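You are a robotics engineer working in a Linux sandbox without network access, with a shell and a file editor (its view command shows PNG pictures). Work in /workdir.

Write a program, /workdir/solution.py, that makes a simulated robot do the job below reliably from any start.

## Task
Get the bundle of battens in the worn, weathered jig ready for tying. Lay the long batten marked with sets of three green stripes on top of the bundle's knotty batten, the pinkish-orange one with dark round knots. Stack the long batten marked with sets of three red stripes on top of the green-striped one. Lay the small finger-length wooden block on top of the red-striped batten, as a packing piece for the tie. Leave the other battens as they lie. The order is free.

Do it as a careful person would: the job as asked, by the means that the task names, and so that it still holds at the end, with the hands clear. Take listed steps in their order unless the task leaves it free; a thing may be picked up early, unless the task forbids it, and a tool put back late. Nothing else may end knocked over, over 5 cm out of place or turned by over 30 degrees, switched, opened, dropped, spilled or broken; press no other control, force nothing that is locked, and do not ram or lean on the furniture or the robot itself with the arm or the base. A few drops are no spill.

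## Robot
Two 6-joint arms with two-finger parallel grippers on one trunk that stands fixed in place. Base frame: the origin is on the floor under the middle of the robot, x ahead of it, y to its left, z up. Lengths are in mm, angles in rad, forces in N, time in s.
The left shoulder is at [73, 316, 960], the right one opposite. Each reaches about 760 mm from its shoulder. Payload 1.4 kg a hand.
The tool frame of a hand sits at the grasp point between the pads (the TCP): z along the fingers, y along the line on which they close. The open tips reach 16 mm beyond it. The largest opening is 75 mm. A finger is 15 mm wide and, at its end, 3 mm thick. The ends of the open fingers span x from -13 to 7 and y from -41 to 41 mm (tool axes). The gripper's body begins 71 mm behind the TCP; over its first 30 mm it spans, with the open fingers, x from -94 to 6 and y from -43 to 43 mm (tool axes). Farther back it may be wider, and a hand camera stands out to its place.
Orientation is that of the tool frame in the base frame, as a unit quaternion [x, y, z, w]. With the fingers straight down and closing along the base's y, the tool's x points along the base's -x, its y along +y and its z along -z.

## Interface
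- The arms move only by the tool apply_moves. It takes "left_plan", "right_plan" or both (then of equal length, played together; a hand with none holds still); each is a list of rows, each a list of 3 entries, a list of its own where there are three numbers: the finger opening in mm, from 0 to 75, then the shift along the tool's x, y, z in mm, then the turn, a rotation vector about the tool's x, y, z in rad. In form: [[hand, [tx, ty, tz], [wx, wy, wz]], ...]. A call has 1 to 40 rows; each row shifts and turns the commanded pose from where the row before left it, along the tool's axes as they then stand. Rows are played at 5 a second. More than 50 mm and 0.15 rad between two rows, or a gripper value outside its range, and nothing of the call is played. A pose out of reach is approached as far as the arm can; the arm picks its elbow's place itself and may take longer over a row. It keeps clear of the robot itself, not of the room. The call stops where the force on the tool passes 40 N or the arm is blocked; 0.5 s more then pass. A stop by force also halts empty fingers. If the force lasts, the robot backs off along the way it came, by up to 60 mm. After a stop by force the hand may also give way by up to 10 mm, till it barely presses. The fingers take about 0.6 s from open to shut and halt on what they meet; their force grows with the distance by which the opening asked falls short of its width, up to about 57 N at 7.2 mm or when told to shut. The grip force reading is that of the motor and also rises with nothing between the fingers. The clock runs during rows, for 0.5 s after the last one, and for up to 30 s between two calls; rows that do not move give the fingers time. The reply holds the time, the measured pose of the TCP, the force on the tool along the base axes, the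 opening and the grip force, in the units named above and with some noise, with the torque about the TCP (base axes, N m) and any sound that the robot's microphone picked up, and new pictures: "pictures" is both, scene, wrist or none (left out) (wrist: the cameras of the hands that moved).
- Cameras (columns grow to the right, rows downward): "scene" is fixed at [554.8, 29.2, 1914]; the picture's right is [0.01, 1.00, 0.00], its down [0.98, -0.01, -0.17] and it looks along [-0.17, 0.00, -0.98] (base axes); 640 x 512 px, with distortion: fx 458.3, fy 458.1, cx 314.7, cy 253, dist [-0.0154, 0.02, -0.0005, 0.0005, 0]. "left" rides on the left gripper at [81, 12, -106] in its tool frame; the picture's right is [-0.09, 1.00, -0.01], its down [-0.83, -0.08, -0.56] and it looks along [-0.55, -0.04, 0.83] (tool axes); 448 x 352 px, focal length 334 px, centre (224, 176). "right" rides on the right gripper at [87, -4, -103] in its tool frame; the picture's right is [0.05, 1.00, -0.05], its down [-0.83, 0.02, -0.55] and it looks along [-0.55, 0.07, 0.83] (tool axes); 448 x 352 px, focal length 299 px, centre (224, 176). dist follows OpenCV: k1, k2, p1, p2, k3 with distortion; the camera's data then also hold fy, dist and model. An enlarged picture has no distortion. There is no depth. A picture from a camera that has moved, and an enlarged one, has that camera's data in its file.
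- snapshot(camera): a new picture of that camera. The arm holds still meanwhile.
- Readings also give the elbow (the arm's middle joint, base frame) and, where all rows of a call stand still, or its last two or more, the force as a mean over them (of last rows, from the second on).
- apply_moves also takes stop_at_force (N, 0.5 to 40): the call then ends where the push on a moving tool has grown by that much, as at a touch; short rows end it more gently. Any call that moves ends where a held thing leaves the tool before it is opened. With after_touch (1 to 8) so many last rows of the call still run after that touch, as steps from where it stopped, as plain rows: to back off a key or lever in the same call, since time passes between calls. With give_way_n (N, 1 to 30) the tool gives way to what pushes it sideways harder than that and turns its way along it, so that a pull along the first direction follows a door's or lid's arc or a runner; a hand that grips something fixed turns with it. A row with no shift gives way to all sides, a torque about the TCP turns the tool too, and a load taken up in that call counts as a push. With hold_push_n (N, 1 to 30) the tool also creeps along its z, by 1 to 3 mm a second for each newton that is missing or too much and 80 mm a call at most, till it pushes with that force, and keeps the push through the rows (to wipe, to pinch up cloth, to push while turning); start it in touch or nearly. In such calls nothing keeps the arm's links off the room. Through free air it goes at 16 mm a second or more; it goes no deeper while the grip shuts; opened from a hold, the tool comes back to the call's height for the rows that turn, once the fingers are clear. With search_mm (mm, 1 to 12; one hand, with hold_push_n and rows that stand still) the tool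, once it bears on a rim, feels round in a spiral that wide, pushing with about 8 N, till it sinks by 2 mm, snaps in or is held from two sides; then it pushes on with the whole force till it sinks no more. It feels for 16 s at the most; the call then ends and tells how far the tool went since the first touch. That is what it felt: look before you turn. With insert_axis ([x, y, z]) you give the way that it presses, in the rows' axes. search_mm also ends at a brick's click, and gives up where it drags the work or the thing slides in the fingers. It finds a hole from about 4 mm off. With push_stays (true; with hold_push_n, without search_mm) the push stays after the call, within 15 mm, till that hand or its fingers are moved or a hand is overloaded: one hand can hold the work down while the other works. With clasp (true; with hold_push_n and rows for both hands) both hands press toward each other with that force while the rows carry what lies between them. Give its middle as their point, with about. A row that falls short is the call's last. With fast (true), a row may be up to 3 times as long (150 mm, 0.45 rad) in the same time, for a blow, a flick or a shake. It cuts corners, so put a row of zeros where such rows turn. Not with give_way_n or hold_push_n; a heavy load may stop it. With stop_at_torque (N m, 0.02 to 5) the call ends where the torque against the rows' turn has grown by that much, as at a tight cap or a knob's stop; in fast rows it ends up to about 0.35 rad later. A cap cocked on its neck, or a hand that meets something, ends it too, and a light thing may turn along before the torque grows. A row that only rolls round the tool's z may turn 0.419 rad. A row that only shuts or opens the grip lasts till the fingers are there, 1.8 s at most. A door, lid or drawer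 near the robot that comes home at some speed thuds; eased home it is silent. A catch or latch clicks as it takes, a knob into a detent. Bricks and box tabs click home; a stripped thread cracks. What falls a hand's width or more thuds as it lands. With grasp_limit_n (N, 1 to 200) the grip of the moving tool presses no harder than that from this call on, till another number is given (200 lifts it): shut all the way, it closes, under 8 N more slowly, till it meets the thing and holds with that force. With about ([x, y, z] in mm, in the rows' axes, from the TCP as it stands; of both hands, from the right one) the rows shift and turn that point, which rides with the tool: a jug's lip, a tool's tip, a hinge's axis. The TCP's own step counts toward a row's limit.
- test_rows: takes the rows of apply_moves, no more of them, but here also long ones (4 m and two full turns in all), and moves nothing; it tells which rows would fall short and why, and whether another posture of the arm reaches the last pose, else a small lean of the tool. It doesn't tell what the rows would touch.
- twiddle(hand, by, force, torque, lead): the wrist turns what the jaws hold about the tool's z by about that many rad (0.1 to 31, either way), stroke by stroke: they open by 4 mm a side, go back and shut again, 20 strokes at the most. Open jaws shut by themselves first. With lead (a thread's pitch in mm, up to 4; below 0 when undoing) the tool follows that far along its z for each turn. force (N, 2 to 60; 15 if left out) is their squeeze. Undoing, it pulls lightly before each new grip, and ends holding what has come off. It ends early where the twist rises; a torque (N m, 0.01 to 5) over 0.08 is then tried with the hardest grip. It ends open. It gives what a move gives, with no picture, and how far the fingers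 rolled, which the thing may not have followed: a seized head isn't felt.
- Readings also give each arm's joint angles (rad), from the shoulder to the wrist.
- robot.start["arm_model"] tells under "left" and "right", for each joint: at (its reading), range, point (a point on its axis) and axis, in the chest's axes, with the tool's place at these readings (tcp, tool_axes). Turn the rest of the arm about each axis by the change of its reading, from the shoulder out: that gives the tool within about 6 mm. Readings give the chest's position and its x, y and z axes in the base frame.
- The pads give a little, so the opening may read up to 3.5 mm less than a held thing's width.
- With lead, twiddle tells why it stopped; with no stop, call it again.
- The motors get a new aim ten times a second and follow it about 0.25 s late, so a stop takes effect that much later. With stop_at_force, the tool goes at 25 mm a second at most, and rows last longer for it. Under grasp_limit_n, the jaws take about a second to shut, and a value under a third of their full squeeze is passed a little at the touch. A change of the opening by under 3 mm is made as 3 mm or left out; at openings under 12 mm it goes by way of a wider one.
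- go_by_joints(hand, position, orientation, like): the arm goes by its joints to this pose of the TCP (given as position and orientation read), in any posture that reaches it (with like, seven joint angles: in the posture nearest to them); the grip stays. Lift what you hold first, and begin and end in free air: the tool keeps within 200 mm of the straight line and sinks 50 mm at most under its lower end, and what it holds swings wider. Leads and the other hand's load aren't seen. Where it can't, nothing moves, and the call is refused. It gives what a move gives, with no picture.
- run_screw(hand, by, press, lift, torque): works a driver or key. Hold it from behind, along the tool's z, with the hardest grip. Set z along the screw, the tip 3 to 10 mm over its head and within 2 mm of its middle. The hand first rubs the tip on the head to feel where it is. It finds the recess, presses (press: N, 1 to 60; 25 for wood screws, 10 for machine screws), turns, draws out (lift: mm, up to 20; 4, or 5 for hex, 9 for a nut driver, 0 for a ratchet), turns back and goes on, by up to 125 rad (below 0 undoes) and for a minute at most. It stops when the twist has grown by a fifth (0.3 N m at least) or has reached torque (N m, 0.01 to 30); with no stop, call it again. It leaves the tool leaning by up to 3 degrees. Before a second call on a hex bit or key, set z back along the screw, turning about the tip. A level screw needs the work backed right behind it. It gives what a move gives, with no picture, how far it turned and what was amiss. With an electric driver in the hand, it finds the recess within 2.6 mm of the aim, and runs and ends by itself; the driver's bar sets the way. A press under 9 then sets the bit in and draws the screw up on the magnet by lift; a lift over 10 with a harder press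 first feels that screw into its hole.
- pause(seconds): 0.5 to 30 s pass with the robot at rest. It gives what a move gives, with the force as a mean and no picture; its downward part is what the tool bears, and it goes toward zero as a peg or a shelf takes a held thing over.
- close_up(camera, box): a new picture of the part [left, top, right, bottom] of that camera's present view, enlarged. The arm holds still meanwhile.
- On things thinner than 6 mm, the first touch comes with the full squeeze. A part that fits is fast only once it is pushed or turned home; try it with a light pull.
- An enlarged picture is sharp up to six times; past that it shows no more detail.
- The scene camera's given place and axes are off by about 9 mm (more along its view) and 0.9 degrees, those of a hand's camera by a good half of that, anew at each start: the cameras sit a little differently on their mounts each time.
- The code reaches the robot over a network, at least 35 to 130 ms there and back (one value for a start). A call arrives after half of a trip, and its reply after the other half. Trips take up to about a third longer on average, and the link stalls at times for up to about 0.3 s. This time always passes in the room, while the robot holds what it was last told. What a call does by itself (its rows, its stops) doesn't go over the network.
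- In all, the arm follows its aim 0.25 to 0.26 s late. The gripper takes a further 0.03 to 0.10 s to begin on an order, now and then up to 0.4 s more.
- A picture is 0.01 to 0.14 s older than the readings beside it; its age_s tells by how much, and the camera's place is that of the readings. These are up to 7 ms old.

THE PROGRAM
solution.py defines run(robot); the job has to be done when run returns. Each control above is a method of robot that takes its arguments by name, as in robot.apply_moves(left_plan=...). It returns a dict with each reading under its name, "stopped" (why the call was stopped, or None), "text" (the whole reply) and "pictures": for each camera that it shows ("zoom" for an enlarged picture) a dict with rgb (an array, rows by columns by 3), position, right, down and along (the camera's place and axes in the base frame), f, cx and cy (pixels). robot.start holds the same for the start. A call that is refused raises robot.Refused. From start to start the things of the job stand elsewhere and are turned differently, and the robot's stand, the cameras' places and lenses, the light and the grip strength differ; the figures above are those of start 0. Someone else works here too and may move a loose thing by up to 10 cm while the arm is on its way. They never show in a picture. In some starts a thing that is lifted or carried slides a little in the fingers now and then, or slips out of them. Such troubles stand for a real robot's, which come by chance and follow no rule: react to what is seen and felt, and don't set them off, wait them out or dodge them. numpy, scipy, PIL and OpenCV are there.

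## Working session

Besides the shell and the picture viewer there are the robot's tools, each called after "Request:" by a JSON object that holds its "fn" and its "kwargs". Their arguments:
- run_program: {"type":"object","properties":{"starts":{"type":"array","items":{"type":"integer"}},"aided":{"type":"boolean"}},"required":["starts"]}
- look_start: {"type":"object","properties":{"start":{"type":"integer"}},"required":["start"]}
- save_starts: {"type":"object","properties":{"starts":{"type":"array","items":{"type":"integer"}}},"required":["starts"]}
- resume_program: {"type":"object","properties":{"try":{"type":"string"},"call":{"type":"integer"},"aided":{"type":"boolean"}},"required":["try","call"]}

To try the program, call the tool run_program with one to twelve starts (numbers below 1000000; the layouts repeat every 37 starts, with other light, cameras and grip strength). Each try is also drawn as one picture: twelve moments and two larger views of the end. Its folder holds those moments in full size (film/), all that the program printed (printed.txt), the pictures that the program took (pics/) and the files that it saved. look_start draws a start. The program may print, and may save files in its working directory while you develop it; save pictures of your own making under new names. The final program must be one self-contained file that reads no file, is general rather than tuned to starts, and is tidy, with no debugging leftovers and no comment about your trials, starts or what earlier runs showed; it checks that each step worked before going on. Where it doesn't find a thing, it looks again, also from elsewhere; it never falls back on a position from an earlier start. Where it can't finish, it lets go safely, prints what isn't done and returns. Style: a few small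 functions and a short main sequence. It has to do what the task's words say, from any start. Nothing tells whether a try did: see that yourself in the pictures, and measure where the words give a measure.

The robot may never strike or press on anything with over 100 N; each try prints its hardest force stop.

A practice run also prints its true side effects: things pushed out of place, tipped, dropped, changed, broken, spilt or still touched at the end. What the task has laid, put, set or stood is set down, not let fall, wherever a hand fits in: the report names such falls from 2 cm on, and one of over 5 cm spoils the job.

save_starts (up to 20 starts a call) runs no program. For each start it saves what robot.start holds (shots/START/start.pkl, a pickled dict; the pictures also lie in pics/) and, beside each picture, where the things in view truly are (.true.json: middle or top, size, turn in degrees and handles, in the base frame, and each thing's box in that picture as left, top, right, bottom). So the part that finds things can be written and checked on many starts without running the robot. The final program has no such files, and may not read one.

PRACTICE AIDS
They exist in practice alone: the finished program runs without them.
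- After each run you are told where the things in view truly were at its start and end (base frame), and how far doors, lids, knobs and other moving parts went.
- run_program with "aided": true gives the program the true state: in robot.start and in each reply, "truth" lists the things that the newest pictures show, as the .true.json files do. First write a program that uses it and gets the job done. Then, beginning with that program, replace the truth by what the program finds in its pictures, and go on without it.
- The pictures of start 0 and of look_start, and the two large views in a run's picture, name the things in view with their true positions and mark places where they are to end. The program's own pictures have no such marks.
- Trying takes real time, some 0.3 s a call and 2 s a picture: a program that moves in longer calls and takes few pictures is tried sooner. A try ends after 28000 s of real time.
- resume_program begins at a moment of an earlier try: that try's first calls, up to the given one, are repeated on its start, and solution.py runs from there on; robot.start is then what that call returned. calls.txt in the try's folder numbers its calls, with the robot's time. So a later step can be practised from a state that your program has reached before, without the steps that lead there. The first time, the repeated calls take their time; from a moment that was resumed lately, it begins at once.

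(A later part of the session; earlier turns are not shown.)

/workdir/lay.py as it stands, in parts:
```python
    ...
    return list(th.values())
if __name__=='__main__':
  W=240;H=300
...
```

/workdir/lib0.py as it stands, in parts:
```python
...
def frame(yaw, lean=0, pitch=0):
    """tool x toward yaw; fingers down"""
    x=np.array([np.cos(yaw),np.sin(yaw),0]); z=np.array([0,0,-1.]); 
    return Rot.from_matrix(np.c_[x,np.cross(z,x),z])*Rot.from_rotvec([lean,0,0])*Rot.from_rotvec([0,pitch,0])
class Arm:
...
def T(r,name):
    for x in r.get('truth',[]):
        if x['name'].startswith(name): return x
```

View /workdir/pics/lay.png

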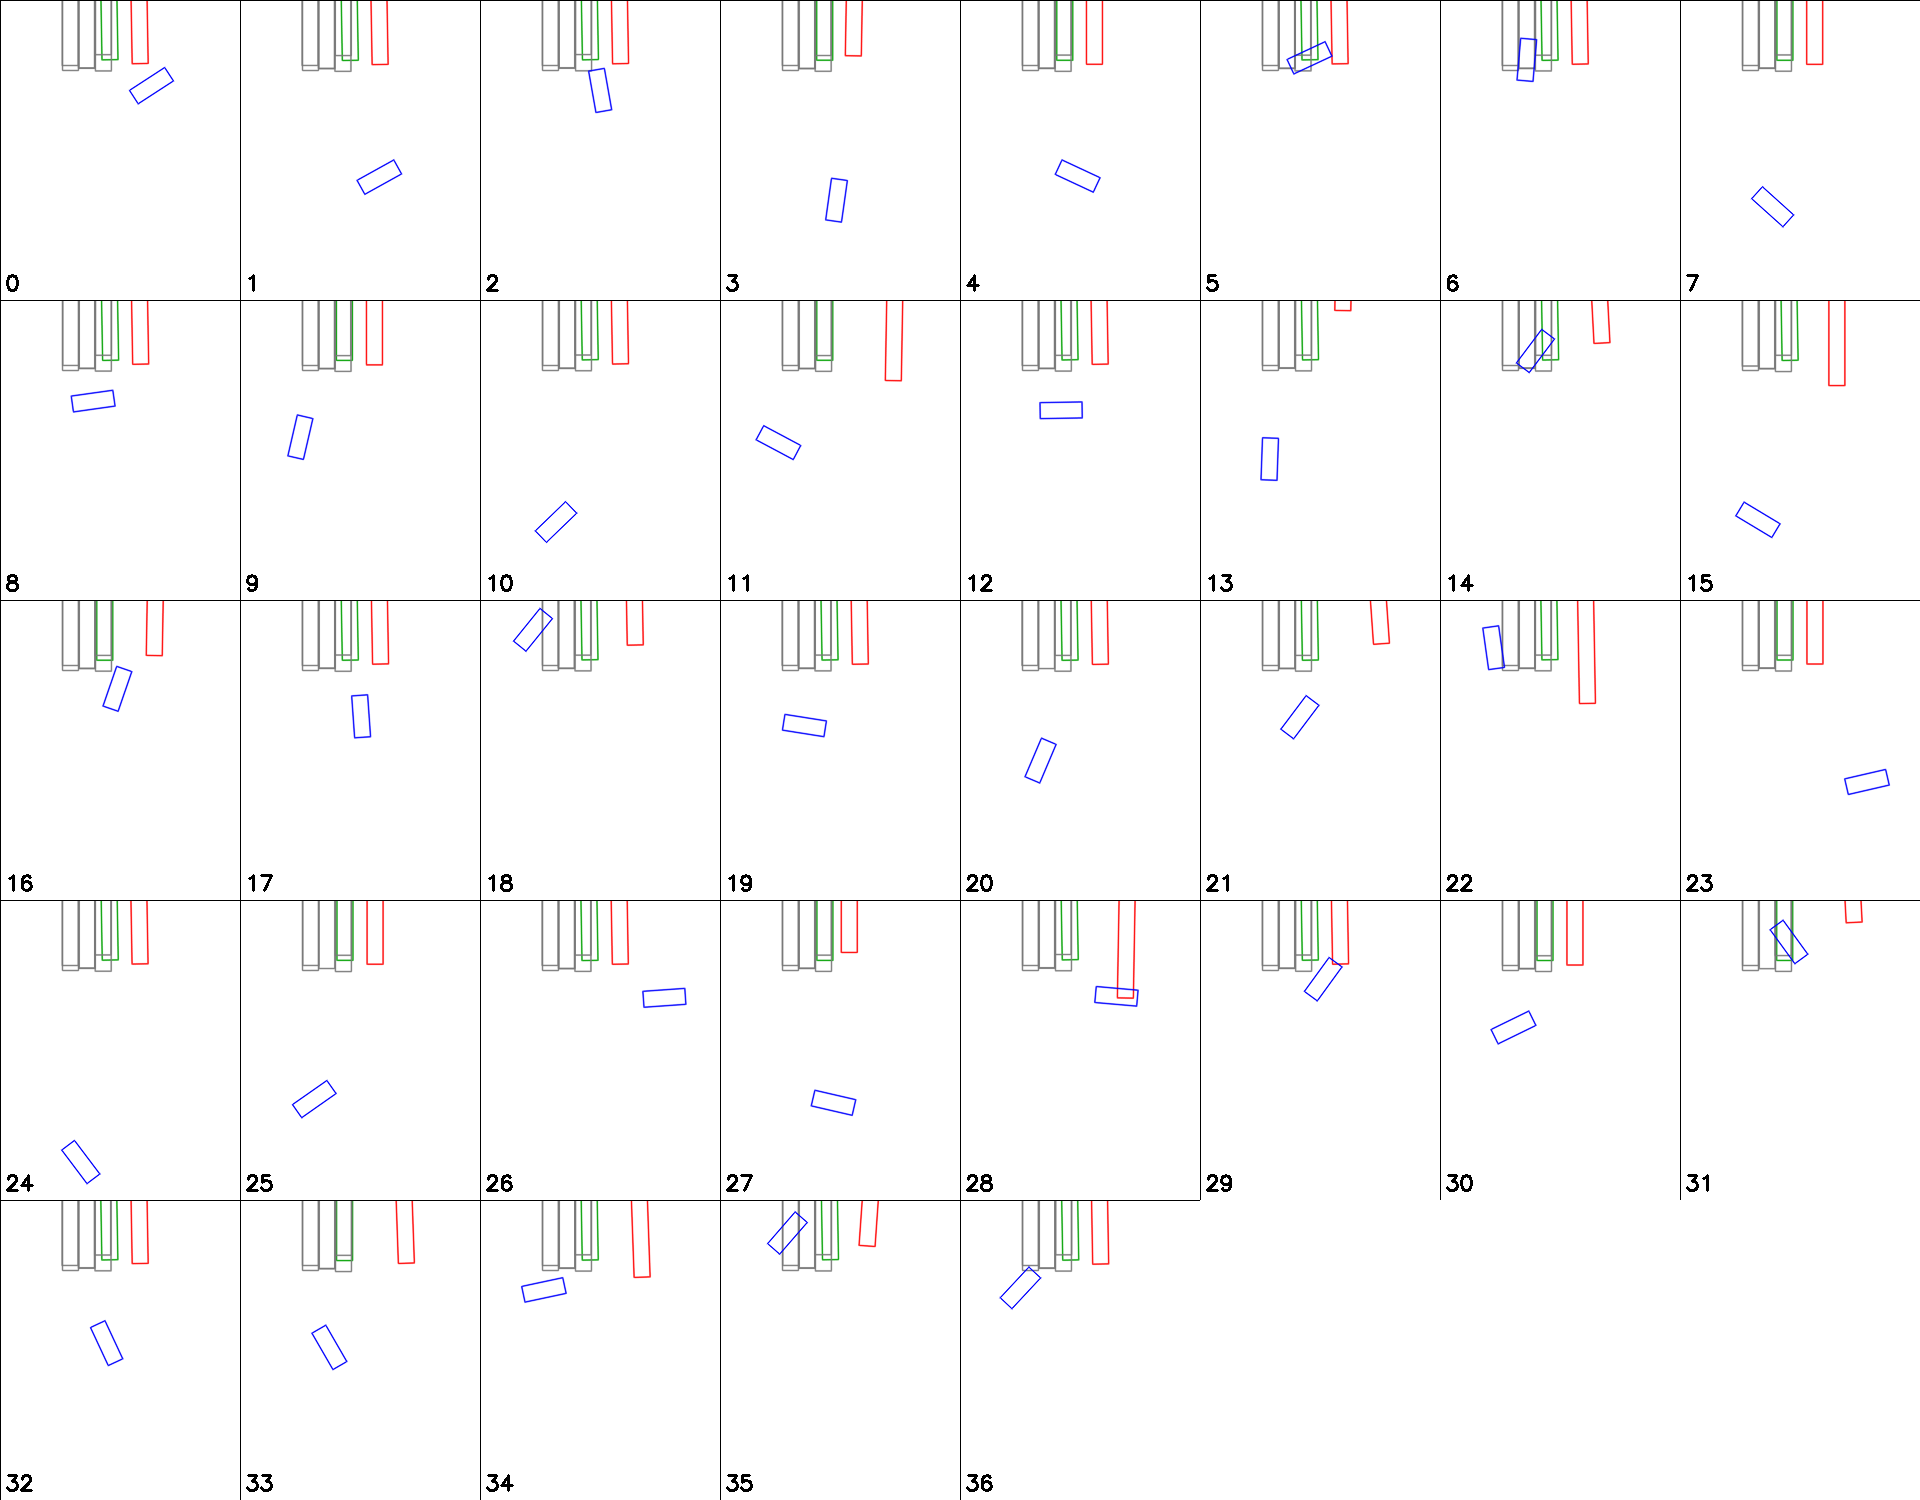

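Request:
{"fn": "run_program", "kwargs": {"starts": [0], "aided": true}}

```text
start 0: the program ran to its end; ended at 18 s after 20 calls; force stops 0; side effects: none; picture: runs/003_start0/film.png
truly, at the start (base frame, mm): green-marked batten middle [553.0, 357.0, 887.0], turned -96.0 degrees; knotty batten middle [484.0, 351.0, 865.0], turned -97.0 degrees; red-marked batten middle [612.0, 342.0, 843.0], turned -96.0 degrees; short batten end middle [561.0, -351.0, 783.0], turned 26.0 degrees; wooden batten middle [484.0, 355.0, 843.0], turned -97.0 degrees; wooden batten middle [517.0, 351.0, 865.0], turned -97.0 degrees; wooden batten middle [516.0, 348.0, 843.0], turned -97.0 degrees; wooden batten middle [551.0, 359.0, 865.0], turned -97.0 degrees; wooden batten middle [549.0, 340.0, 843.0], turned -97.0 degrees
truly, at the end (base frame, mm): green-marked batten middle [553.0, 357.0, 887.0], turned -96.0 degrees; knotty batten middle [484.0, 351.0, 865.0], turned -97.0 degrees; red-marked batten middle [612.0, 342.0, 843.0], turned -96.0 degrees; short batten end middle [561.0, -351.0, 783.0], turned 26.0 degrees; wooden batten middle [484.0, 355.0, 843.0], turned -97.0 degrees; wooden batten middle [517.0, 351.0, 865.0], turned -97.0 degrees; wooden batten middle [516.0, 348.0, 843.0], turned -97.0 degrees; wooden batten middle [551.0, 359.0, 865.0], turned -97.0 degrees; wooden batten middle [549.0, 340.0, 843.0], turned -97.0 degrees
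F [-0.1, -0.2, 2.5] M [-0.07, 0.08, -0.07] op 75.1 0.1 None
time_s: 5.3
left_position: [340.3, 428.4, 961.3]
left_orientation: [-0.277, 0.961, 0.005, 0.009]
left_ft_force: [-0.1, -0.2, 2.5]
left_moment: [-0.07, 0.08, -0.07]
left_opening: 75.1
left_grip_force: 0.1
left_joint angles: [-0.443, 0.29, 0.0, 1.562, 1.271, 1.578, 0.119]
left_elbow: [146.0, 341.0, 12
left t 6.1 cmd [553. 357. 927.] err [-210.7   71.6   -5.8] rot [  1.   -0.2 -51.8] F [0.7, 1.5, 2.2] M [-0.05, 0.08, 0.0] op 75.1 0.0 None
left t 6.9 cmd [552. 357. 927.] err [-209.7   71.3   -5.8] rot [  1.   -0.2 -51.8] F [0.1, 0.8, 2.0] M [-0.01, 0.03, -0.02] op 75.1 0.1 None
left t 7.7 cmd [551. 357. 927.] err [-209.    71.8   -6.1] rot [  1.   -0.2 -51.7] F [-1.5, -0.3, 0.8] M [-0.01, 0.06, -0.02] op 75.1 0.1 None
left t 8.4 cmd [550. 357. 927.] err [-208.7   72.6   -6.1] rot [  0.9  -0.1 -51.6] F [0.0, -0.9, 0.7] M [-0.04, -0.02, 0.01] op 75.1 0.1 None
left t 9.2 cmd [549. 357. 927.] err [-207.4   72.9   -6.5] rot [  1.   -0.2 -51.6] F [-0.2, 0.5, 1.2] M [-0.06, 0.02, 0.04] op 75.1 0.0 None
left t 9.9 cmd [550. 357. 927.] err [-207.9   72.5   -7.2] rot [  0.9  -0.1 -51.7] F [-0.4, 0.0, 1.1] M [-0.06, 0.01, -0.03] op 75.1 0.0 None
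left t 10.7 cmd [551. 357. 927.] err [-208.9   72.5   -7.2] rot [  0.9  -0.1 -51.7] F [-0.2, -0.2, 1.2] M [-0.07, 0.06, 0.03] op 75.1 0.1 None
left t 11.5 cmd [552. 357. 927.] err [-209.7   71.5   -7.4] rot [  0.7  -0.1 -51.7] F [-1.8, -0.3, -0.7] M [-0.05, 0.01, -0.07] op 75.1 0.1 None
left t 12.2 cmd [553. 357. 927.] err [-210.7   71.2   -8.1] rot [  0.7  -0.  -51.7] F [-3.1, -0.8, -0.2] M [-0.06, -0.03, -0.03] op 75.1 0.1 None
left t 13.0 cmd [554. 357. 927.] err [-211.1   70.5   -8.2] rot [  0.7  -0.  -51.7] F [-0.4, -0.2, 0.5] M [-0.03, 0.03, -0.06] op 75.1 0.1 None
left t 13.8 cmd [555. 357. 927.] err [-211.6   70.    -8.2] rot [  0.7  -0.  -51.7] F [-2.3, 0.3, 0.7] M [-0.05, 0.01, -0.03] op 75.1 0.0 None
left t 14.5 cmd [555. 357. 927.] err [-211.6   70.    -8.2] rot [  0.7  -0.  -51.7] F [-2.6, -0.1, 0.0] M [-0.07, 0.0, -0.04] op 75.1 0.0 None
left t 15.4 cmd [555. 357. 927.] err [-211.6   70.    -8.2] rot [  0.7  -0.  -51.7] F [-1.8, 0.7, 0.4] M [-0.05, 0.05, -0.04] op 75.1 0.2 None
left t 16.8 cmd [555. 357. 927.] err [-210.6   69.7   -9. ] rot [  0.8  -0.2 -51.7] F [-0.6, 0.4, 1.4] M [-0.03, 0.0, -0.03] op 0.0 36.9 None
left t 17.8 cmd [555. 357. 927.] err [-210.5   69.4   -9. ] rot [  0.8  -0.2 -51.8] F [-1.7, 0.4, -0.2] M [-0.04, 0.04, 0.0] op 32.0 0.0 None
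```

```bash
cd /workdir/runs/003_start0; ls . pics; head -c 3500 printed.txt; head -5 calls.txt
```

```text
.:
calls.txt
film
film.png
log.pkl
pics
printed.txt
solution.py

pics:
000_left.json
000_left.png
000_right.json
000_right.png
000_scene.json
000_scene.png
002_right.json
002_right.png
003_left.json
003_left.png
003_scene.json
003_scene.png
004_zoom.json
004_zoom.png
005_left.json
005_left.png
006_left.json
006_left.png
021_left.json
021_left.png
022_left.json
022_left.png
<class 'list'> [{'name': 'green-marked batten', 'centre': [553.0, 357.0, 887.0], 'size': [1300.0, 32.0, 22.0], 'yaw': -96.0, 'tilt': 0, 'foot_top_z': [876.0, 898.0]}, {'name': 'knotty batten', 'centre': [484.0, 351.0, 865.0], 'size': [1314.0, 32.0, 22.0], 'yaw': -97.0, 'tilt': 0, 'foot_top_z': [854.0, 876.0]}, {'name': 'red-marked batten', 'centre': [612.0, 342.0, 843.0], 'size': [1300.0, 32.0, 22.0], 'yaw': -96
right t 1.6 cmd [ 300. -400. 1050.] err [ -4.6   8.4 -16.9] rot [-0.2 -0.  -0.2] F [-3.3, 1.7, -4.5] M [-0.05, -0.09, -0.04] op 75.1 0.1 None
right t 2.3 cmd [ 400. -350. 1050.] err [-84.3 -32.1 -17.1] rot [-0.3 -0.5 -0.1] F [-5.3, 1.1, -3.3] M [0.0, -0.01, 0.07] op 75.1 0.0 None
left t 4.1 cmd [ 513.  357. 1037.] err [-197.9  101.5  -13. ] rot [  0.9  -0.1 -51.8] F [-6.8, -4.4, -3.9] M [0.06, -0.08, 0.02] op 75.1 0.0 None
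time_s: 4.1
left_position: [315.1, 458.5, 1024.0]
left_orientation: [-0.277, 0.961, 0.005, 0.006]
left_ft_force: [-6.8, -4.4, -3.9]
left_moment: [0.06, -0.08, 0.02]
left_opening: 75.1
left_grip_force: 0.0
left_joint angles: [-0.553, 0.284, 0.0, 1.319, 1.524, 1.58, 0.01]
left_elbow: [139.9, 349.9, 1213.2]
left hand out of reach, approached as far as the arm can: row 6 (row 6: joint 4 at its end (1 is at the shoulder); short by 26.0 mm and 0.105 rad)
right_position: [315.8, -382.1, 1032.9]
right_orientation: [0.001, 1.0, -0.006, 0.005]
right_ft_force: [-4.0, 0.7, -2.2]
right_moment: [0.0, 0.03, 0.01]
right_opening: 75.1
right_grip_force: 0.1
right_joint angles: [-0.262, 0.155, 0.0, 1.445, 1.529, 1.58, -0.26]
right_elbow: [119.0, -316.0, 1221.0]
left joints allow a turn about the tool's z of: [2.094, -2.094]
chest position: [-0.0, 0.0, 960.0]
chest axes: [[1.0, 0.0, 0.0], [0.0, 1.0, 0.0], [0.0, 0.0, 1.0]]
{'position': array([ 554.8,   29.2, 1914. ]), 'right': array([0., 1., 0.]), 'down': array([ 1. , -0. , -0.2]), 'along': array([-0.2,  0. , -1. ]), 'f': 1461.8, 'cx': 527.2, 'cy': 105.2, 'age_s': 0.096} (512, 640, 3) 3.19 times; it has an f, cx and cy of its own
left t 5.3 cmd [553. 357. 967.] err [-212.7   71.4   -5.7] rot [  1.2  -0.4 -51.8] F [-0.1, -0.2, 2.5] M [-0.07, 0.08, -0.07] op 75.1 0.1 None
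time_s: 5.3
left_position: [340.3, 428.4, 961.3]
left_orientation: [-0.277, 0.961, 0.005, 0.009]
left_ft_force: [-0.1, -0.2, 2.5]
left_moment: [-0.07, 0.08, -0.07]
left_opening: 75.1
left_grip_force: 0.1
left_joint angles: [-0.443, 0.29, 0.0, 1.562, 1.271, 1.578, 0.119]
left_elbow: [146.0, 341.0, 12
left t 6.1 cmd [553. 357. 927.] err [-210.7   71.6   -5.8] rot [  1.   -0.2 -51.8] F [0.7, 1.5, 2.2] M [-0.05, 0.08, 0.0] op 75.1 0.0 None
left t 6.9 cmd [552. 357. 927.] err [-209.7   71.3   -5.8] rot [  1.   -0.2 -51.8] F [0.1, 0.8, 2.0] M [-0.01, 0.03, -0.02] op 75.1 0.1 None
left t 7.7 cmd [551. 357. 927.] err [-209.    71.8   -6.1] rot [  1.   -0.2 -51.7] F [-1.5, -0.3, 0.8] M [-0.01, 0.06, -0.02] op 75.1 0.1 None
left t 8.4 cmd [550. 357. 927.] err [-208.7   72.6   -6.1] rot [  0.9  -0.1 -51.6] F [0.0, -0.9, 0.7] M [-0.04, -0.02, 0.01] op 75.1 0.1 None
left t 9.2 cmd [549. 357. 927.] err [-207.4   72.9   -6.5] rot [  1.   -0.2 -51.6] F [-0.2, 0.5, 1.2] M [-0.06, 0.02, 0.04] op 75.1 0.0 None
left t 9.9 cmd [550. 357. 927.] err [-207.9   72.5   -7.2] rot [  0.9  -0.1 -51.7] F [-0.4, 0.0, 1.1] M [-0.06, 0.01, -0.03] op 75.1 0.0 None
left t 10.7 cmd [551. 357. 927.] err [-208.9   72.5   -7.2] rot [  0.9  -0.1 -51.7] F [-0.2, -0.2, 1.2] M [-0.07, 0.06, 0.03] op 75.1 0.1 None
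left t 11.5 cmd [552. 357. 927.] err [-209.71 1.6 s apply_moves
2 2.3 s apply_moves
3 4.1 s apply_moves
4 4.2 s close_up
5 5.3 s apply_moves
```

View /workdir/runs/003_start0/film.png

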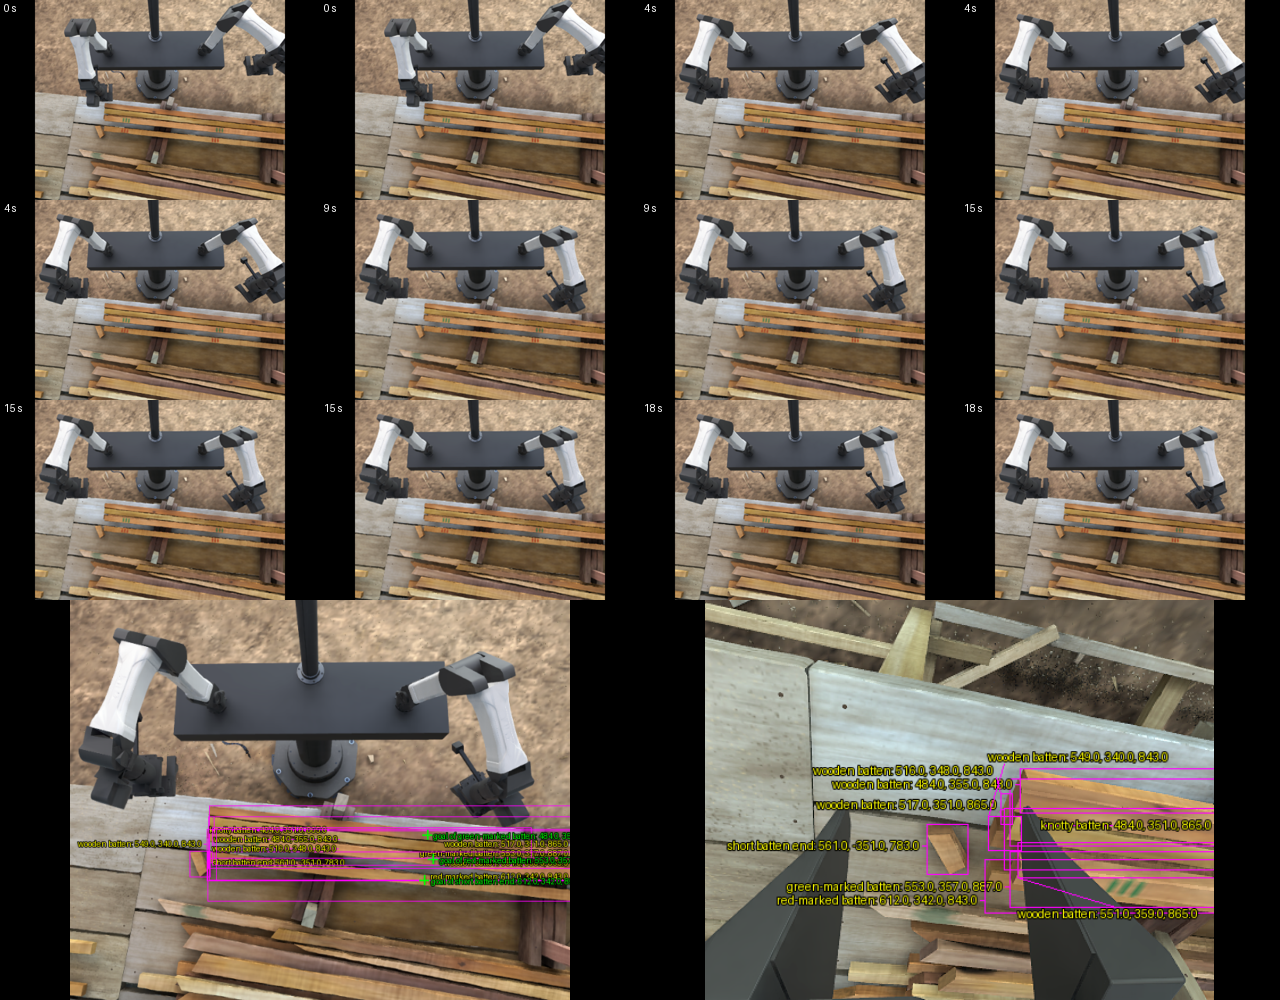

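```bash
cd /workdir; cat > kin.py <<'E'
def fk(m,q):
    R=np.eye(3); t=np.array([0,0,960.]); axes=[]; pts=[]
    for a,p,d in zip(np.array(m['axis']),np.array(m['point']),q-np.array(m['at'])):
        axes.append(R@a); pts.append(R@p+t)
        S=cv2.Rodrigues(a*d)[0]; t=t+R@(p-S@p); R=R@S
    tcp=R@m['tcp']+t; axes=np.array(axes)
    return tcp,R@np.array(m['tool_axes']).T,np.r_[np.cross(axes,tcp-pts).T,axes.T*200]
def ik(m,p,R,q=None):
    lo,hi=np.array(m['range']).T
    q=np.array([0,.6,0,1.5,1,1.57,0]) if q is None else np.array(q)
    for i in range(40):
        t,S,J=fk(m,q); e=np.r_[p-t,200*(R*Rot.from_matrix(S).inv()).as_rotvec()]
        if np.linalg.norm(e)<.5: return q
        dq=J.T@np.linalg.solve(J@J.T+50*np.eye(6),e)
        q=np.clip(q+dq/max(1,np.abs(dq).max()/.5),lo,hi)
E
cat lib0.py kin.py - > t.py <<'E'
d=pickle.load(open('shots/0/start.pkl','rb')); m=d['arm_model']['left']
print(fk(m,np.array([-0.443, 0.29, 0.0, 1.562, 1.271, 1.578, 0.119]))[0], Rot.from_matrix(fk(m,np.array([-0.443, 0.29, 0.0, 1.562, 1.271, 1.578, 0.119]))[1]).as_quat().round(3).tolist())
print(frame(-np.pi/2,.2).apply([0,0,1]))
for yaw in(-90,90):
 for y in (300,400,500):
  for z in (845,890,930,980,1020):
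    out=[]
    for lean in (0,5,10,15,20,30,40):
        xs=[x for x in range(300,800,10) if ik(m,np.array([x,y,z]),frame(np.radians(yaw),np.radians(lean)*(1 if yaw<0 else -1))) is not None]
        out.append((min(xs),max(xs)) if xs else None)
    print(yaw,y,z,out)
E
python t.py
```

```text
[340.3 428.5 961.5] [-0.277, 0.961, 0.005, 0.009]
[ 0.2  0.  -1. ]
-90 300 845 [(300, 570), (300, 600), (300, 620), (300, 640), (300, 660), (300, 700), (300, 740)]
-90 300 890 [(300, 560), (300, 580), (300, 600), (300, 630), (300, 650), (300, 690), (300, 730)]
-90 300 930 [(300, 530), (300, 560), (300, 590), (300, 610), (300, 630), (300, 680), (300, 720)]
-90 300 980 [(300, 480), (300, 520), (300, 560), (300, 590), (300, 610), (300, 660), (300, 700)]
-90 300 1020 [(300, 410), (300, 470), (300, 520), (300, 560), (300, 590), (300, 640), (300, 680)]
-90 400 845 [(300, 560), (300, 580), (300, 600), (300, 620), (300, 640), (300, 680), (300, 720)]
-90 400 890 [(300, 540), (300, 560), (300, 590), (300, 610), (300, 630), (300, 670), (300, 710)]
-90 400 930 [(300, 510), (300, 540), (300, 570), (300, 590), (300, 610), (300, 660), (300, 700)]
-90 400 980 [(300, 460), (300, 500), (300, 540), (300, 570), (300, 590), (300, 640), (300, 680)]
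-90 400 1020 [(300, 380), (300, 440), (300, 490), (300, 530), (300, 560), (300, 610), (300, 660)]
-90 500 845 [(300, 520), (300, 540), (300, 560), (300, 580), (300, 600), (300, 640), (300, 680)]
-90 500 890 [(300, 500), (300, 520), (300, 540), (300, 570), (300, 590), (300, 630), (300, 680)]
-90 500 930 [(300, 470), (300, 500), (300, 530), (300, 550), (300, 570), (300, 620), (300, 660)]
-90 500 980 [(300, 410), (300, 450), (300, 490), (300, 520), (300, 540), (300, 590), (300, 640)]
-90 500 1020 [(300, 310), (300, 380), (300, 430), (300, 480), (300, 510), (300, 570), (300, 620)]
90 300 845 [(300, 570), (300, 600), (300, 620), (300, 640), (300, 660), (300, 700), (300, 740)]
90 300 890 [(300, 560), (300, 580), (300, 600), (300, 630), (300, 650), (300, 690), (300, 730)]
90 300 930 [(300, 530), (300, 560), (300, 590), (300, 610), (300, 630), (300, 680), (300, 720)]
90 300 980 [(300, 480), (300, 520), (300, 560), (300, 590), (300, 610), (300, 660), (300, 700)]
90 300 1020 [(300, 410), (300, 470), (300, 520), (300, 560), (300, 590), (300, 640), (300, 680)]
90 400 845 [(300, 570), (300, 590), (300, 620), (300, 640), (300, 660), (300, 700), (300, 740)]
90 400 890 [(300, 560), (300, 580), (300, 600), (300, 630), (300, 650), (300, 690), (300, 730)]
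90 400 930 [(300, 530), (300, 560), (300, 590), (300, 610), (300, 630), (300, 680), (300, 720)]
90 400 980 [(300, 480), (300, 520), (300, 560), (300, 580), (300, 610), (300, 660), (300, 700)]
90 400 1020 [(300, 410), (300, 470), (300, 520), (300, 550), (300, 580), (300, 630), (300, 680)]
90 500 845 [(360, 550), (370, 570), (380, 600), (390, 620), (400, 640), (400, 680), (400, 720)]
90 500 890 [(360, 530), (370, 560), (380, 580), (390, 600), (400, 630), (400, 670), (400, 710)]
90 500 930 [(360, 510), (370, 540), (380, 560), (390, 590), (400, 610), (400, 660), (400, 700)]
90 500 980 [(360, 450), (370, 500), (380, 530), (390, 560), (400, 590), (400, 630), (400, 680)]
90 500 1020 [(360, 380), (370, 440), (380, 490), (390, 530), (400, 560), (400, 610), (400, 660)]
```

```bash
cd /workdir; cat lib0.py kin.py - > solution.py <<'E'
def run(robot):
    L=Arm(robot,'left'); R=Arm(robot,'right'); log=[]
    g=T(robot.start,'green'); c=np.array(g['centre']); yaw=np.radians(g['yaw']+180)
    k=np.array(T(robot.start,'knot')['centre'])
    def go(*a,name='green',**kw):
        r=L.go(*a,**kw); log.append(r)
        if 'reach' in r['text']: print('REACH')
        if T(r,name): print('     ',T(r,name))
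    R.go([300,-400,990])
    go([350,400,1000],frame(yaw,-.2))
    go(c+[0,0,100],frame(yaw,-.26),pictures='both')
    go(c+[0,0,45],pictures='wrist')
    for i in range(3): L.go(L.cp+[-1,0,0])
    for i in range(3): L.go(L.cp+[1,0,0])
    L.go()
    go(open=0,pictures='wrist')
    go(open=60,pictures='wrist')
    go(c+[0,0,16],v=10,pictures='both')
    go(open=0,hold=2,pictures='both')
    go(c+[0,0,45],v=5,hold=2,pictures='both')
    go(k+[0,0,70],frame(yaw),v=5,w=.02,hold=2,pictures='both')
    log.append(robot.close_up(camera='scene',box=[150,220,350,380]))
    for i in range(3): go(R=frame(yaw+.01*(i+1)),pictures='wrist')
    for i in range(4): go(R=frame(yaw+.01*(2-i)),pictures='wrist')
    pickle.dump(log,open('log.pkl','wb'))
E
cat > mont.py <<'E'
import sys,glob,cv2,numpy as np,os
def mont(files,out,cols=4,w=448,h=352):
    ims=[]
    for f in files:
        im=cv2.imread(f) if isinstance(f,str) else f
        im=cv2.resize(im,(w,h),interpolation=cv2.INTER_AREA if im.shape[1]>w else cv2.INTER_CUBIC)
        if isinstance(f,str): cv2.putText(im,f.split('/')[1][-8:]+' '+os.path.basename(f)[:-4],(3,14),0,.5,(0,255,255),1)
        ims.append(im)
    while len(ims)%cols: ims.append(np.zeros_like(ims[0]))
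    cv2.imwrite(out,np.vstack([np.hstack(ims[i:i+cols]) for i in range(0,len(ims),cols)]))
if __name__=='__main__':
    mont(sys.argv[1:],'pics/o.png',int(os.environ.get('C',4)),int(os.environ.get('W',448)),int(int(os.environ.get('W',448))*352/448))
E
```

```text
(no output)
```

Request:
{"fn": "run_program", "kwargs": {"starts": [0], "aided": true}}

```text
start 0: the program ran to its end; ended at 30 s after 25 calls; force stops 0; side effects: stock is still touched; picture: runs/004_start0/film.png
truly, at the start (base frame, mm): green-marked batten middle [553.0, 357.0, 887.0], turned -96.0 degrees; knotty batten middle [484.0, 351.0, 865.0], turned -97.0 degrees; red-marked batten middle [612.0, 342.0, 843.0], turned -96.0 degrees; short batten end middle [561.0, -351.0, 783.0], turned 26.0 degrees; wooden batten middle [484.0, 355.0, 843.0], turned -97.0 degrees; wooden batten middle [517.0, 351.0, 865.0], turned -97.0 degrees; wooden batten middle [516.0, 348.0, 843.0], turned -97.0 degrees; wooden batten middle [551.0, 359.0, 865.0], turned -97.0 degrees; wooden batten middle [549.0, 340.0, 843.0], turned -97.0 degrees
truly, at the end (base frame, mm): green-marked batten middle [482.0, 348.0, 891.0], turned -96.0 degrees; knotty batten middle [484.0, 351.0, 865.0], turned -97.0 degrees; red-marked batten middle [612.0, 342.0, 843.0], turned -96.0 degrees; short batten end middle [561.0, -351.0, 783.0], turned 26.0 degrees; wooden batten middle [516.0, 351.0, 865.0], turned -97.0 degrees; wooden batten middle [484.0, 355.0, 843.0], turned -97.0 degrees; wooden batten middle [516.0, 348.0, 843.0], turned -97.0 degrees; wooden batten middle [550.0, 359.0, 865.0], turned -97.0 degrees; wooden batten middle [549.0, 340.0, 843.0], turned -97.0 degrees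; wooden batten middle [814.0, 274.0, 783.0], turned -99.0 degrees; wooden batten middle [841.0, 363.0, 805.0], turned -99.0 degrees; wooden batten middle [879.0, 292.0, 783.0], turned -99.0 degrees; wooden batten middle [910.0, 305.0, 805.0], turned -100.0 degrees
': 'green-marked batten', 'centre': [541.0, 356.0, 889.0], 'size': [1300.0, 32.0, 22.0], 'yaw': -96.0, 'tilt': 7, 'foot_top_z': [876.0, 902.0]}
left t 24.5 cmd [484. 351. 935.] err [  0.4  -2.5 -23.2] rot [-1.5  2.2 -0.7] F [5.7, 1.2, -6.2] M [-0.04, -0.08, -0.14] op 31.9 57.5 None
      {'name': 'green-marked batten', 'centre': [483.0, 348.0, 890.0], 'size': [1300.0, 32.0, 22.0], 'yaw': -96.0, 'tilt': 5, 'foot_top_z': [876.0, 904.0]}
left t 25.4 cmd [484. 351. 935.] err [  0.1  -2.7 -22.7] rot [-1.4  2.4 -1.3] F [-3.7, 0.0, -7.9] M [0.05, -0.11, -0.1] op 31.9 56.9 None
      {'name': 'green-marked batten', 'centre': [482.0, 348.0, 891.0], 'size': [1300.0, 32.0, 22.0], 'yaw': -96.0, 'tilt': 5, 'foot_top_z': [876.0, 906.0]}
left t 26.1 cmd [484. 351. 935.] err [  0.4  -2.6 -22.7] rot [-1.5  2.2 -1.8] F [-0.8, 0.2, -7.6] M [-0.05, -0.05, -0.27] op 31.9 56.6 None
      {'name': 'green-marked batten', 'centre': [483.0, 348.0, 891.0], 'size': [1300.0, 32.0, 22.0], 'yaw': -96.0, 'tilt': 5, 'foot_top_z': [876.0, 906.0]}
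left t 26.9 cmd [484. 351. 935.] err [  0.5  -2.6 -22.7] rot [-1.5  2.2 -2.2] F [-1.4, 1.0, -7.9] M [-0.03, 0.0, -0.41] op 31.9 57.1 None
      {'name': 'green-marked batten', 'centre': [483.0, 348.0, 891.0], 'size': [1300.0, 32.0, 22.0], 'yaw': -96.0, 'tilt': 5, 'foot_top_z': [876.0, 906.0]}
left t 27.7 cmd [484. 351. 935.] err [  0.4  -2.7 -22.2] rot [-1.5  2.2 -1.6] F [-2.4, 1.0, -7.1] M [-0.01, -0.07, -0.31] op 31.9 57.2 None
      {'name': 'green-marked batten', 'centre': [483.0, 348.0, 891.0], 'size': [1300.0, 32.0, 22.0], 'yaw': -96.0, 'tilt': 5, 'foot_top_z': [876.0, 906.0]}
left t 28.4 cmd [484. 351. 935.] err [  0.5  -2.7 -21.9] rot [-1.5  2.2 -1.2] F [3.7, 0.7, -6.4] M [-0.05, -0.06, -0.17] op 31.9 57.3 None
      {'name': 'green-marked batten', 'centre': [483.0, 348.0, 891.0], 'size': [1300.0, 32.0, 22.0], 'yaw': -96.0, 'tilt': 5, 'foot_top_z': [876.0, 907.0]}
left t 29.2 cmd [484. 351. 935.] err [  0.7  -2.7 -22. ] rot [-1.5  2.2 -0.6] F [5.4, 0.2, -5.7] M [0.0, -0.09, -0.08] op 31.9 57.2 None
      {'name': 'green-marked batten', 'centre': [483.0, 348.0, 891.0], 'size': [1300.0, 32.0, 22.0], 'yaw': -96.0, 'tilt': 5, 'foot_top_z': [876.0, 907.0]}
left t 30.0 cmd [484. 351. 935.] err [  0.   -2.7 -21.9] rot [-1.4  2.3 -0.2] F [5.6, 0.3, -5.8] M [0.0, -0.08, -0.01] op 31.9 57.2 None
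      {'name': 'green-marked batten', 'centre': [482.0, 348.0, 891.0], 'size': [1300.0, 32.0, 22.0], 'yaw': -96.0, 'tilt': 5, 'foot_top_z': [876.0, 907.0]}
```

```bash
cd /workdir; head -22 runs/004_start0/printed.txt | sed "s/'name': 'green-marked batten', //;s/'size': [^]]*], //"; python mont.py runs/004_start0/pics/0{03,04,12,13,14,15,16,17}_left.png runs/004_start0/pics/0{03,15,17}_scene.png runs/004_start0/pics/*zoom.png
```

```text
right t 1.4 cmd [ 300. -400.  990.] err [-4.6  1.  -1.7] rot [-0.2  0.1 -0.2] F [-4.2, 2.2, -4.5] M [-0.06, -0.1, -0.07] op 75.1 0.1 None
left t 4.9 cmd [ 350.  400. 1000.] err [-1.5  1.5  3.7] rot [ 0.1 -0.   0.6] F [-1.9, -0.6, -1.2] M [0.04, 0.05, 0.08] op 75.1 0.1 None
      {'centre': [553.0, 357.0, 887.0], 'yaw': -96.0, 'tilt': 0, 'foot_top_z': [876.0, 898.0]}
left t 6.8 cmd [553. 357. 987.] err [-2.4  0.2  0.9] rot [-0.1 -0.3 -0.3] F [-12.1, -0.2, -5.0] M [0.01, -0.1, -0.06] op 75.1 0.1 None
      {'centre': [553.0, 357.0, 887.0], 'yaw': -96.0, 'tilt': 0, 'foot_top_z': [876.0, 898.0]}
left t 7.8 cmd [553. 357. 932.] err [-1.2 -0.1 -1.4] rot [-0.2  0.4  0.2] F [5.6, -0.2, 1.8] M [-0.04, 0.09, 0.03] op 75.1 0.1 None
      {'centre': [553.0, 357.0, 887.0], 'yaw': -96.0, 'tilt': 0, 'foot_top_z': [876.0, 898.0]}
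left t 8.5 cmd [552. 357. 932.] err [-0.2 -0.5 -1.4] rot [-0.2  0.4  0. ] F [4.5, 0.6, 1.5] M [0.0, 0.05, -0.05] op 75.1 0.1 None
left t 9.3 cmd [551. 357. 932.] err [-1.3 -0.7 -3.9] rot [-0.2  0.8 -0. ] F [8.2, 1.2, 2.1] M [-0.02, 0.04, -0.04] op 75.1 0.2 None
left t 10.1 cmd [550. 357. 932.] err [-0.6 -0.2 -4.6] rot [-0.2  0.9  0. ] F [5.7, 1.2, 1.5] M [-0.02, 0.04, -0.06] op 75.1 0.0 None
left t 10.8 cmd [551. 357. 932.] err [-1.6 -0.1 -4.7] rot [-0.2  0.9  0.1] F [1.4, 0.8, -1.7] M [0.01, 0.07, -0.02] op 75.1 0.0 None
left t 11.6 cmd [552. 357. 932.] err [-1.2 -0.1 -3. ] rot [-0.3  0.7  0.1] F [-3.5, 0.6, -1.2] M [-0.01, -0.03, -0.03] op 75.1 0.0 None
left t 12.3 cmd [553. 357. 932.] err [ 0.  -0.2  0.3] rot [-0.2  0.1  0.1] F [-4.2, 0.2, -2.4] M [0.0, -0.07, 0.0] op 75.1 0.0 None
left t 13.1 cmd [553. 357. 932.] err [ 0.  -0.2  0.4] rot [-0.2  0.1  0.1] F [-4.6, -0.7, -0.9] M [0.0, -0.02, -0.02] op 75.1 0.1 None
left t 14.5 cmd [553. 357. 932.] err [0.3 0.  0.5] rot [-0.1  0.   0.1] F [1.7, 0.6, 0.5] M [0.02, 0.03, -0.05] op 0.0 37.1 None
      {'centre': [553.0, 357.0, 887.0], 'yaw': -96.0, 'tilt': 0, 'foot_top_z': [876.0, 898.0]}
left t 15.8 cmd [553. 357. 932.] err [0.3 0.  0.5] rot [-0.1  0.   0.1] F [0.9, 0.0, 0.6] M [0.03, 0.01, 0.03] op 59.8 0.1 None
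      {'centre': [553.0, 357.0, 887.0], 'yaw': -96.0, 'tilt': 0, 'foot_top_z': [876.0, 898.0]}
left t 16.9 cmd [553. 357. 903.] err [-0.5  0.6  2.5] rot [-0.2 -0.4  0.1] F [2.2, -0.4, 1.6] M [-0.02, 0.08, 0.04] op 59.8 0.2 None
      {'centre': [553.0, 357.0, 887.0], 'yaw': -96.0, 'tilt': 0, 'foot_top_z': [876.0, 898.0]}
left t 18.5 cmd [553. 357. 903.] err [-1.4  0.2  4. ] rot [ 0.1 -0.  -0.2] F [-1.9, -0.6, 2.4] M [-0.09, 0.26, -0.08] op 33.1 56.8 None
      {'centre': [553.0, 357.0, 888.0], 'yaw': -96.0, 'tilt': 3, 'foot_top_z': [876.0, 899.0]}[ WARN:0@0.017] global loadsave.cpp:275 findDecoder imread_('runs/004_start0/pics/012_left.png'): can't open/read file: check file path/integrity
Traceback (most recent call last):
  File "/workdir/mont.py", line 12, in <module>
    mont(sys.argv[1:],'pics/o.png',int(os.environ.get('C',4)),int(os.environ.get('W',448)),int(int(os.environ.get('W',448))*352/448))
    ~~~~^^^^^^^^^^^^^^^^^^^^^^^^^^^^^^^^^^^^^^^^^^^^^^^^^^^^^^^^^^^^^^^^^^^^^^^^^^^^^^^^^^^^^^^^^^^^^^^^^^^^^^^^^^^^^^^^^^^^^^^^^^^^^
  File "/workdir/mont.py", line 6, in mont
    im=cv2.resize(im,(w,h),interpolation=cv2.INTER_AREA if im.shape[1]>w else cv2.INTER_CUBIC)
                                                           ^^^^^^^^
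AttributeError: 'NoneType' object has no attribute 'shape'
```

View /workdir/pics/o.png

```text
The path /workdir/pics/o.png does not exist. Please provide a valid path.
```

```bash
cd /workdir; sed -n 23p runs/004_start0/printed.txt; python mont.py $(ls runs/004_start0/pics/*_left.png | sed -n 2,9p) $(ls runs/004_start0/pics/*_scene.png | sed -n '2p;4p;6p') runs/004_start0/pics/*zoom.png
```

```text
left t 20.7 cmd [553. 357. 932.] err [-12.6  -0.5 -20.6] rot [-0.1  4.  -0.7] F [-7.2, 0.1, -6.0] M [0.15, -0.04, -0.14] op 31.9 57.0 None
```

View /workdir/pics/o.png

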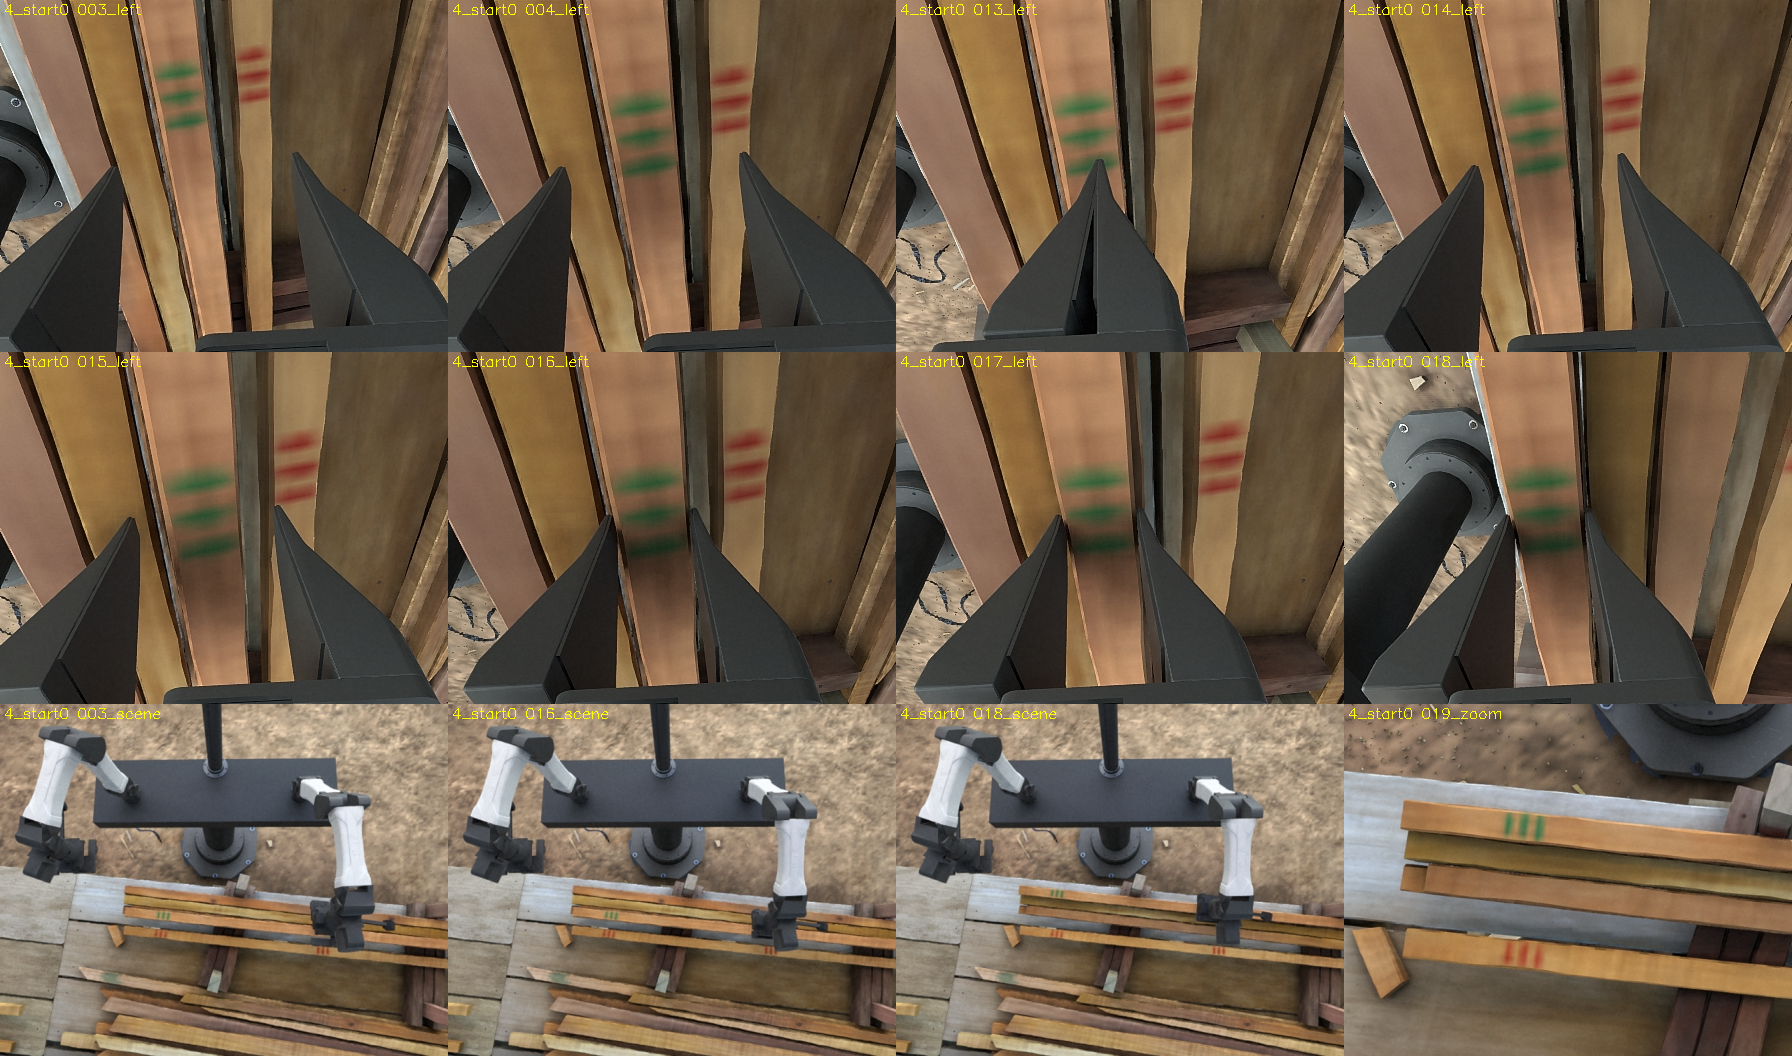

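```bash
cd /workdir; cat > cam.py <<'E'
def project(c,P):
    d=np.asarray(P,float)-c['position']; z=d@c['along']; x=d@c['right']/z; y=d@c['down']/z
    k1,k2,p1,p2,k3=c.get('dist',np.zeros(5)); r=x*x+y*y; k=1+r*(k1+r*(k2+r*k3))
    return np.stack([c['cx']+c['f']*(x*k+2*p1*x*y+p2*(r+2*x*x)),c['cy']+c.get('fy',c['f'])*(y*k+p1*(r+2*y*y)+2*p2*x*y)],-1)
def rectify(c,o,u,v,us,vs):
    P=np.asarray(o)+us[None,:,None]*np.asarray(u)+vs[:,None,None]*np.asarray(v)
    return cv2.remap(c['rgb'],project(c,P).astype(np.float32),None,cv2.INTER_LINEAR)
E
cat lib0.py kin.py cam.py - > solution.py <<'E'
def run(robot):
    L=Arm(robot,'left'); R=Arm(robot,'right'); log=[]
    def shot():
        u,v=project(robot.start['pictures']['scene'],R.p-R.R.apply([20,0,80]))
        log.append((R.r,robot.close_up(camera='scene',box=[int(u-100),int(v-80),int(u+100),int(v+80)])))
    R.go([350,-300,1000])
    R.go([600,-150,1050],frame(np.pi,0,1.5),hold=2); shot()
    R.go(open=45,hold=2);shot()
    R.go(open=0,hold=2);shot()
    R.go([600,-150,1050],frame(np.pi,0,1.5)*Rot.from_rotvec([0,0,1.3]),hold=2); shot()
    R.go([600,-150,1050],frame(np.pi,0,1.5)*Rot.from_rotvec([0,0,-.28]),open=45,hold=2); shot()
    R.go([600,-150,1050],frame(np.pi,0,1.5)*Rot.from_rotvec([0,0,-1.85]),hold=2); shot()
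    pickle.dump(log,open('log.pkl','wb'))
E
python - <<'E'
import pickle,numpy as np
from scipy.spatial.transform import Rotation as Rot
np.set_printoptions(precision=2, suppress=True, linewidth=200)
import collections
print(collections.Counter((c,p.get('model'),p['rgb'].shape) for s in range(39) for c,p in pickle.load(open(f'/workdir/shots/{s}/start.pkl','rb'))['pictures'].items()))
A=[];D=[]
for s in range(39):
    d=pickle.load(open(f'/workdir/shots/{s}/start.pkl','rb'))
    D.append(d['pictures']['scene'].get('dist',np.zeros(5)))
    for h in('left','right'):
        p=d['pictures'][h];R=Rot.from_quat(d[h+'_orientation']).inv()
        A.append(np.r_[R.apply(p['position']-d[h+'_position']),R.apply(p['along']),R.apply(p['right']),p['f']])
A=np.array(A);print(A.min(0));print(A.max(0));print(np.min(D,0),np.max(D,0))
E
```

```text
Counter({('scene', 'radial', (512, 640, 3)): 39, ('right', None, (352, 448, 3)): 39, ('left', None, (352, 448, 3)): 39})
[  75.58  -14.   -106.16   -0.68   -0.13    0.73   -0.2     0.98   -0.1   265.3 ]
[ 89.04  12.53 -99.33  -0.54   0.13   0.84   0.19   1.     0.1  335.5 ]
[-0.08 -0.02 -0.   -0.    0.  ] [-0.01  0.04  0.    0.    0.  ]
```

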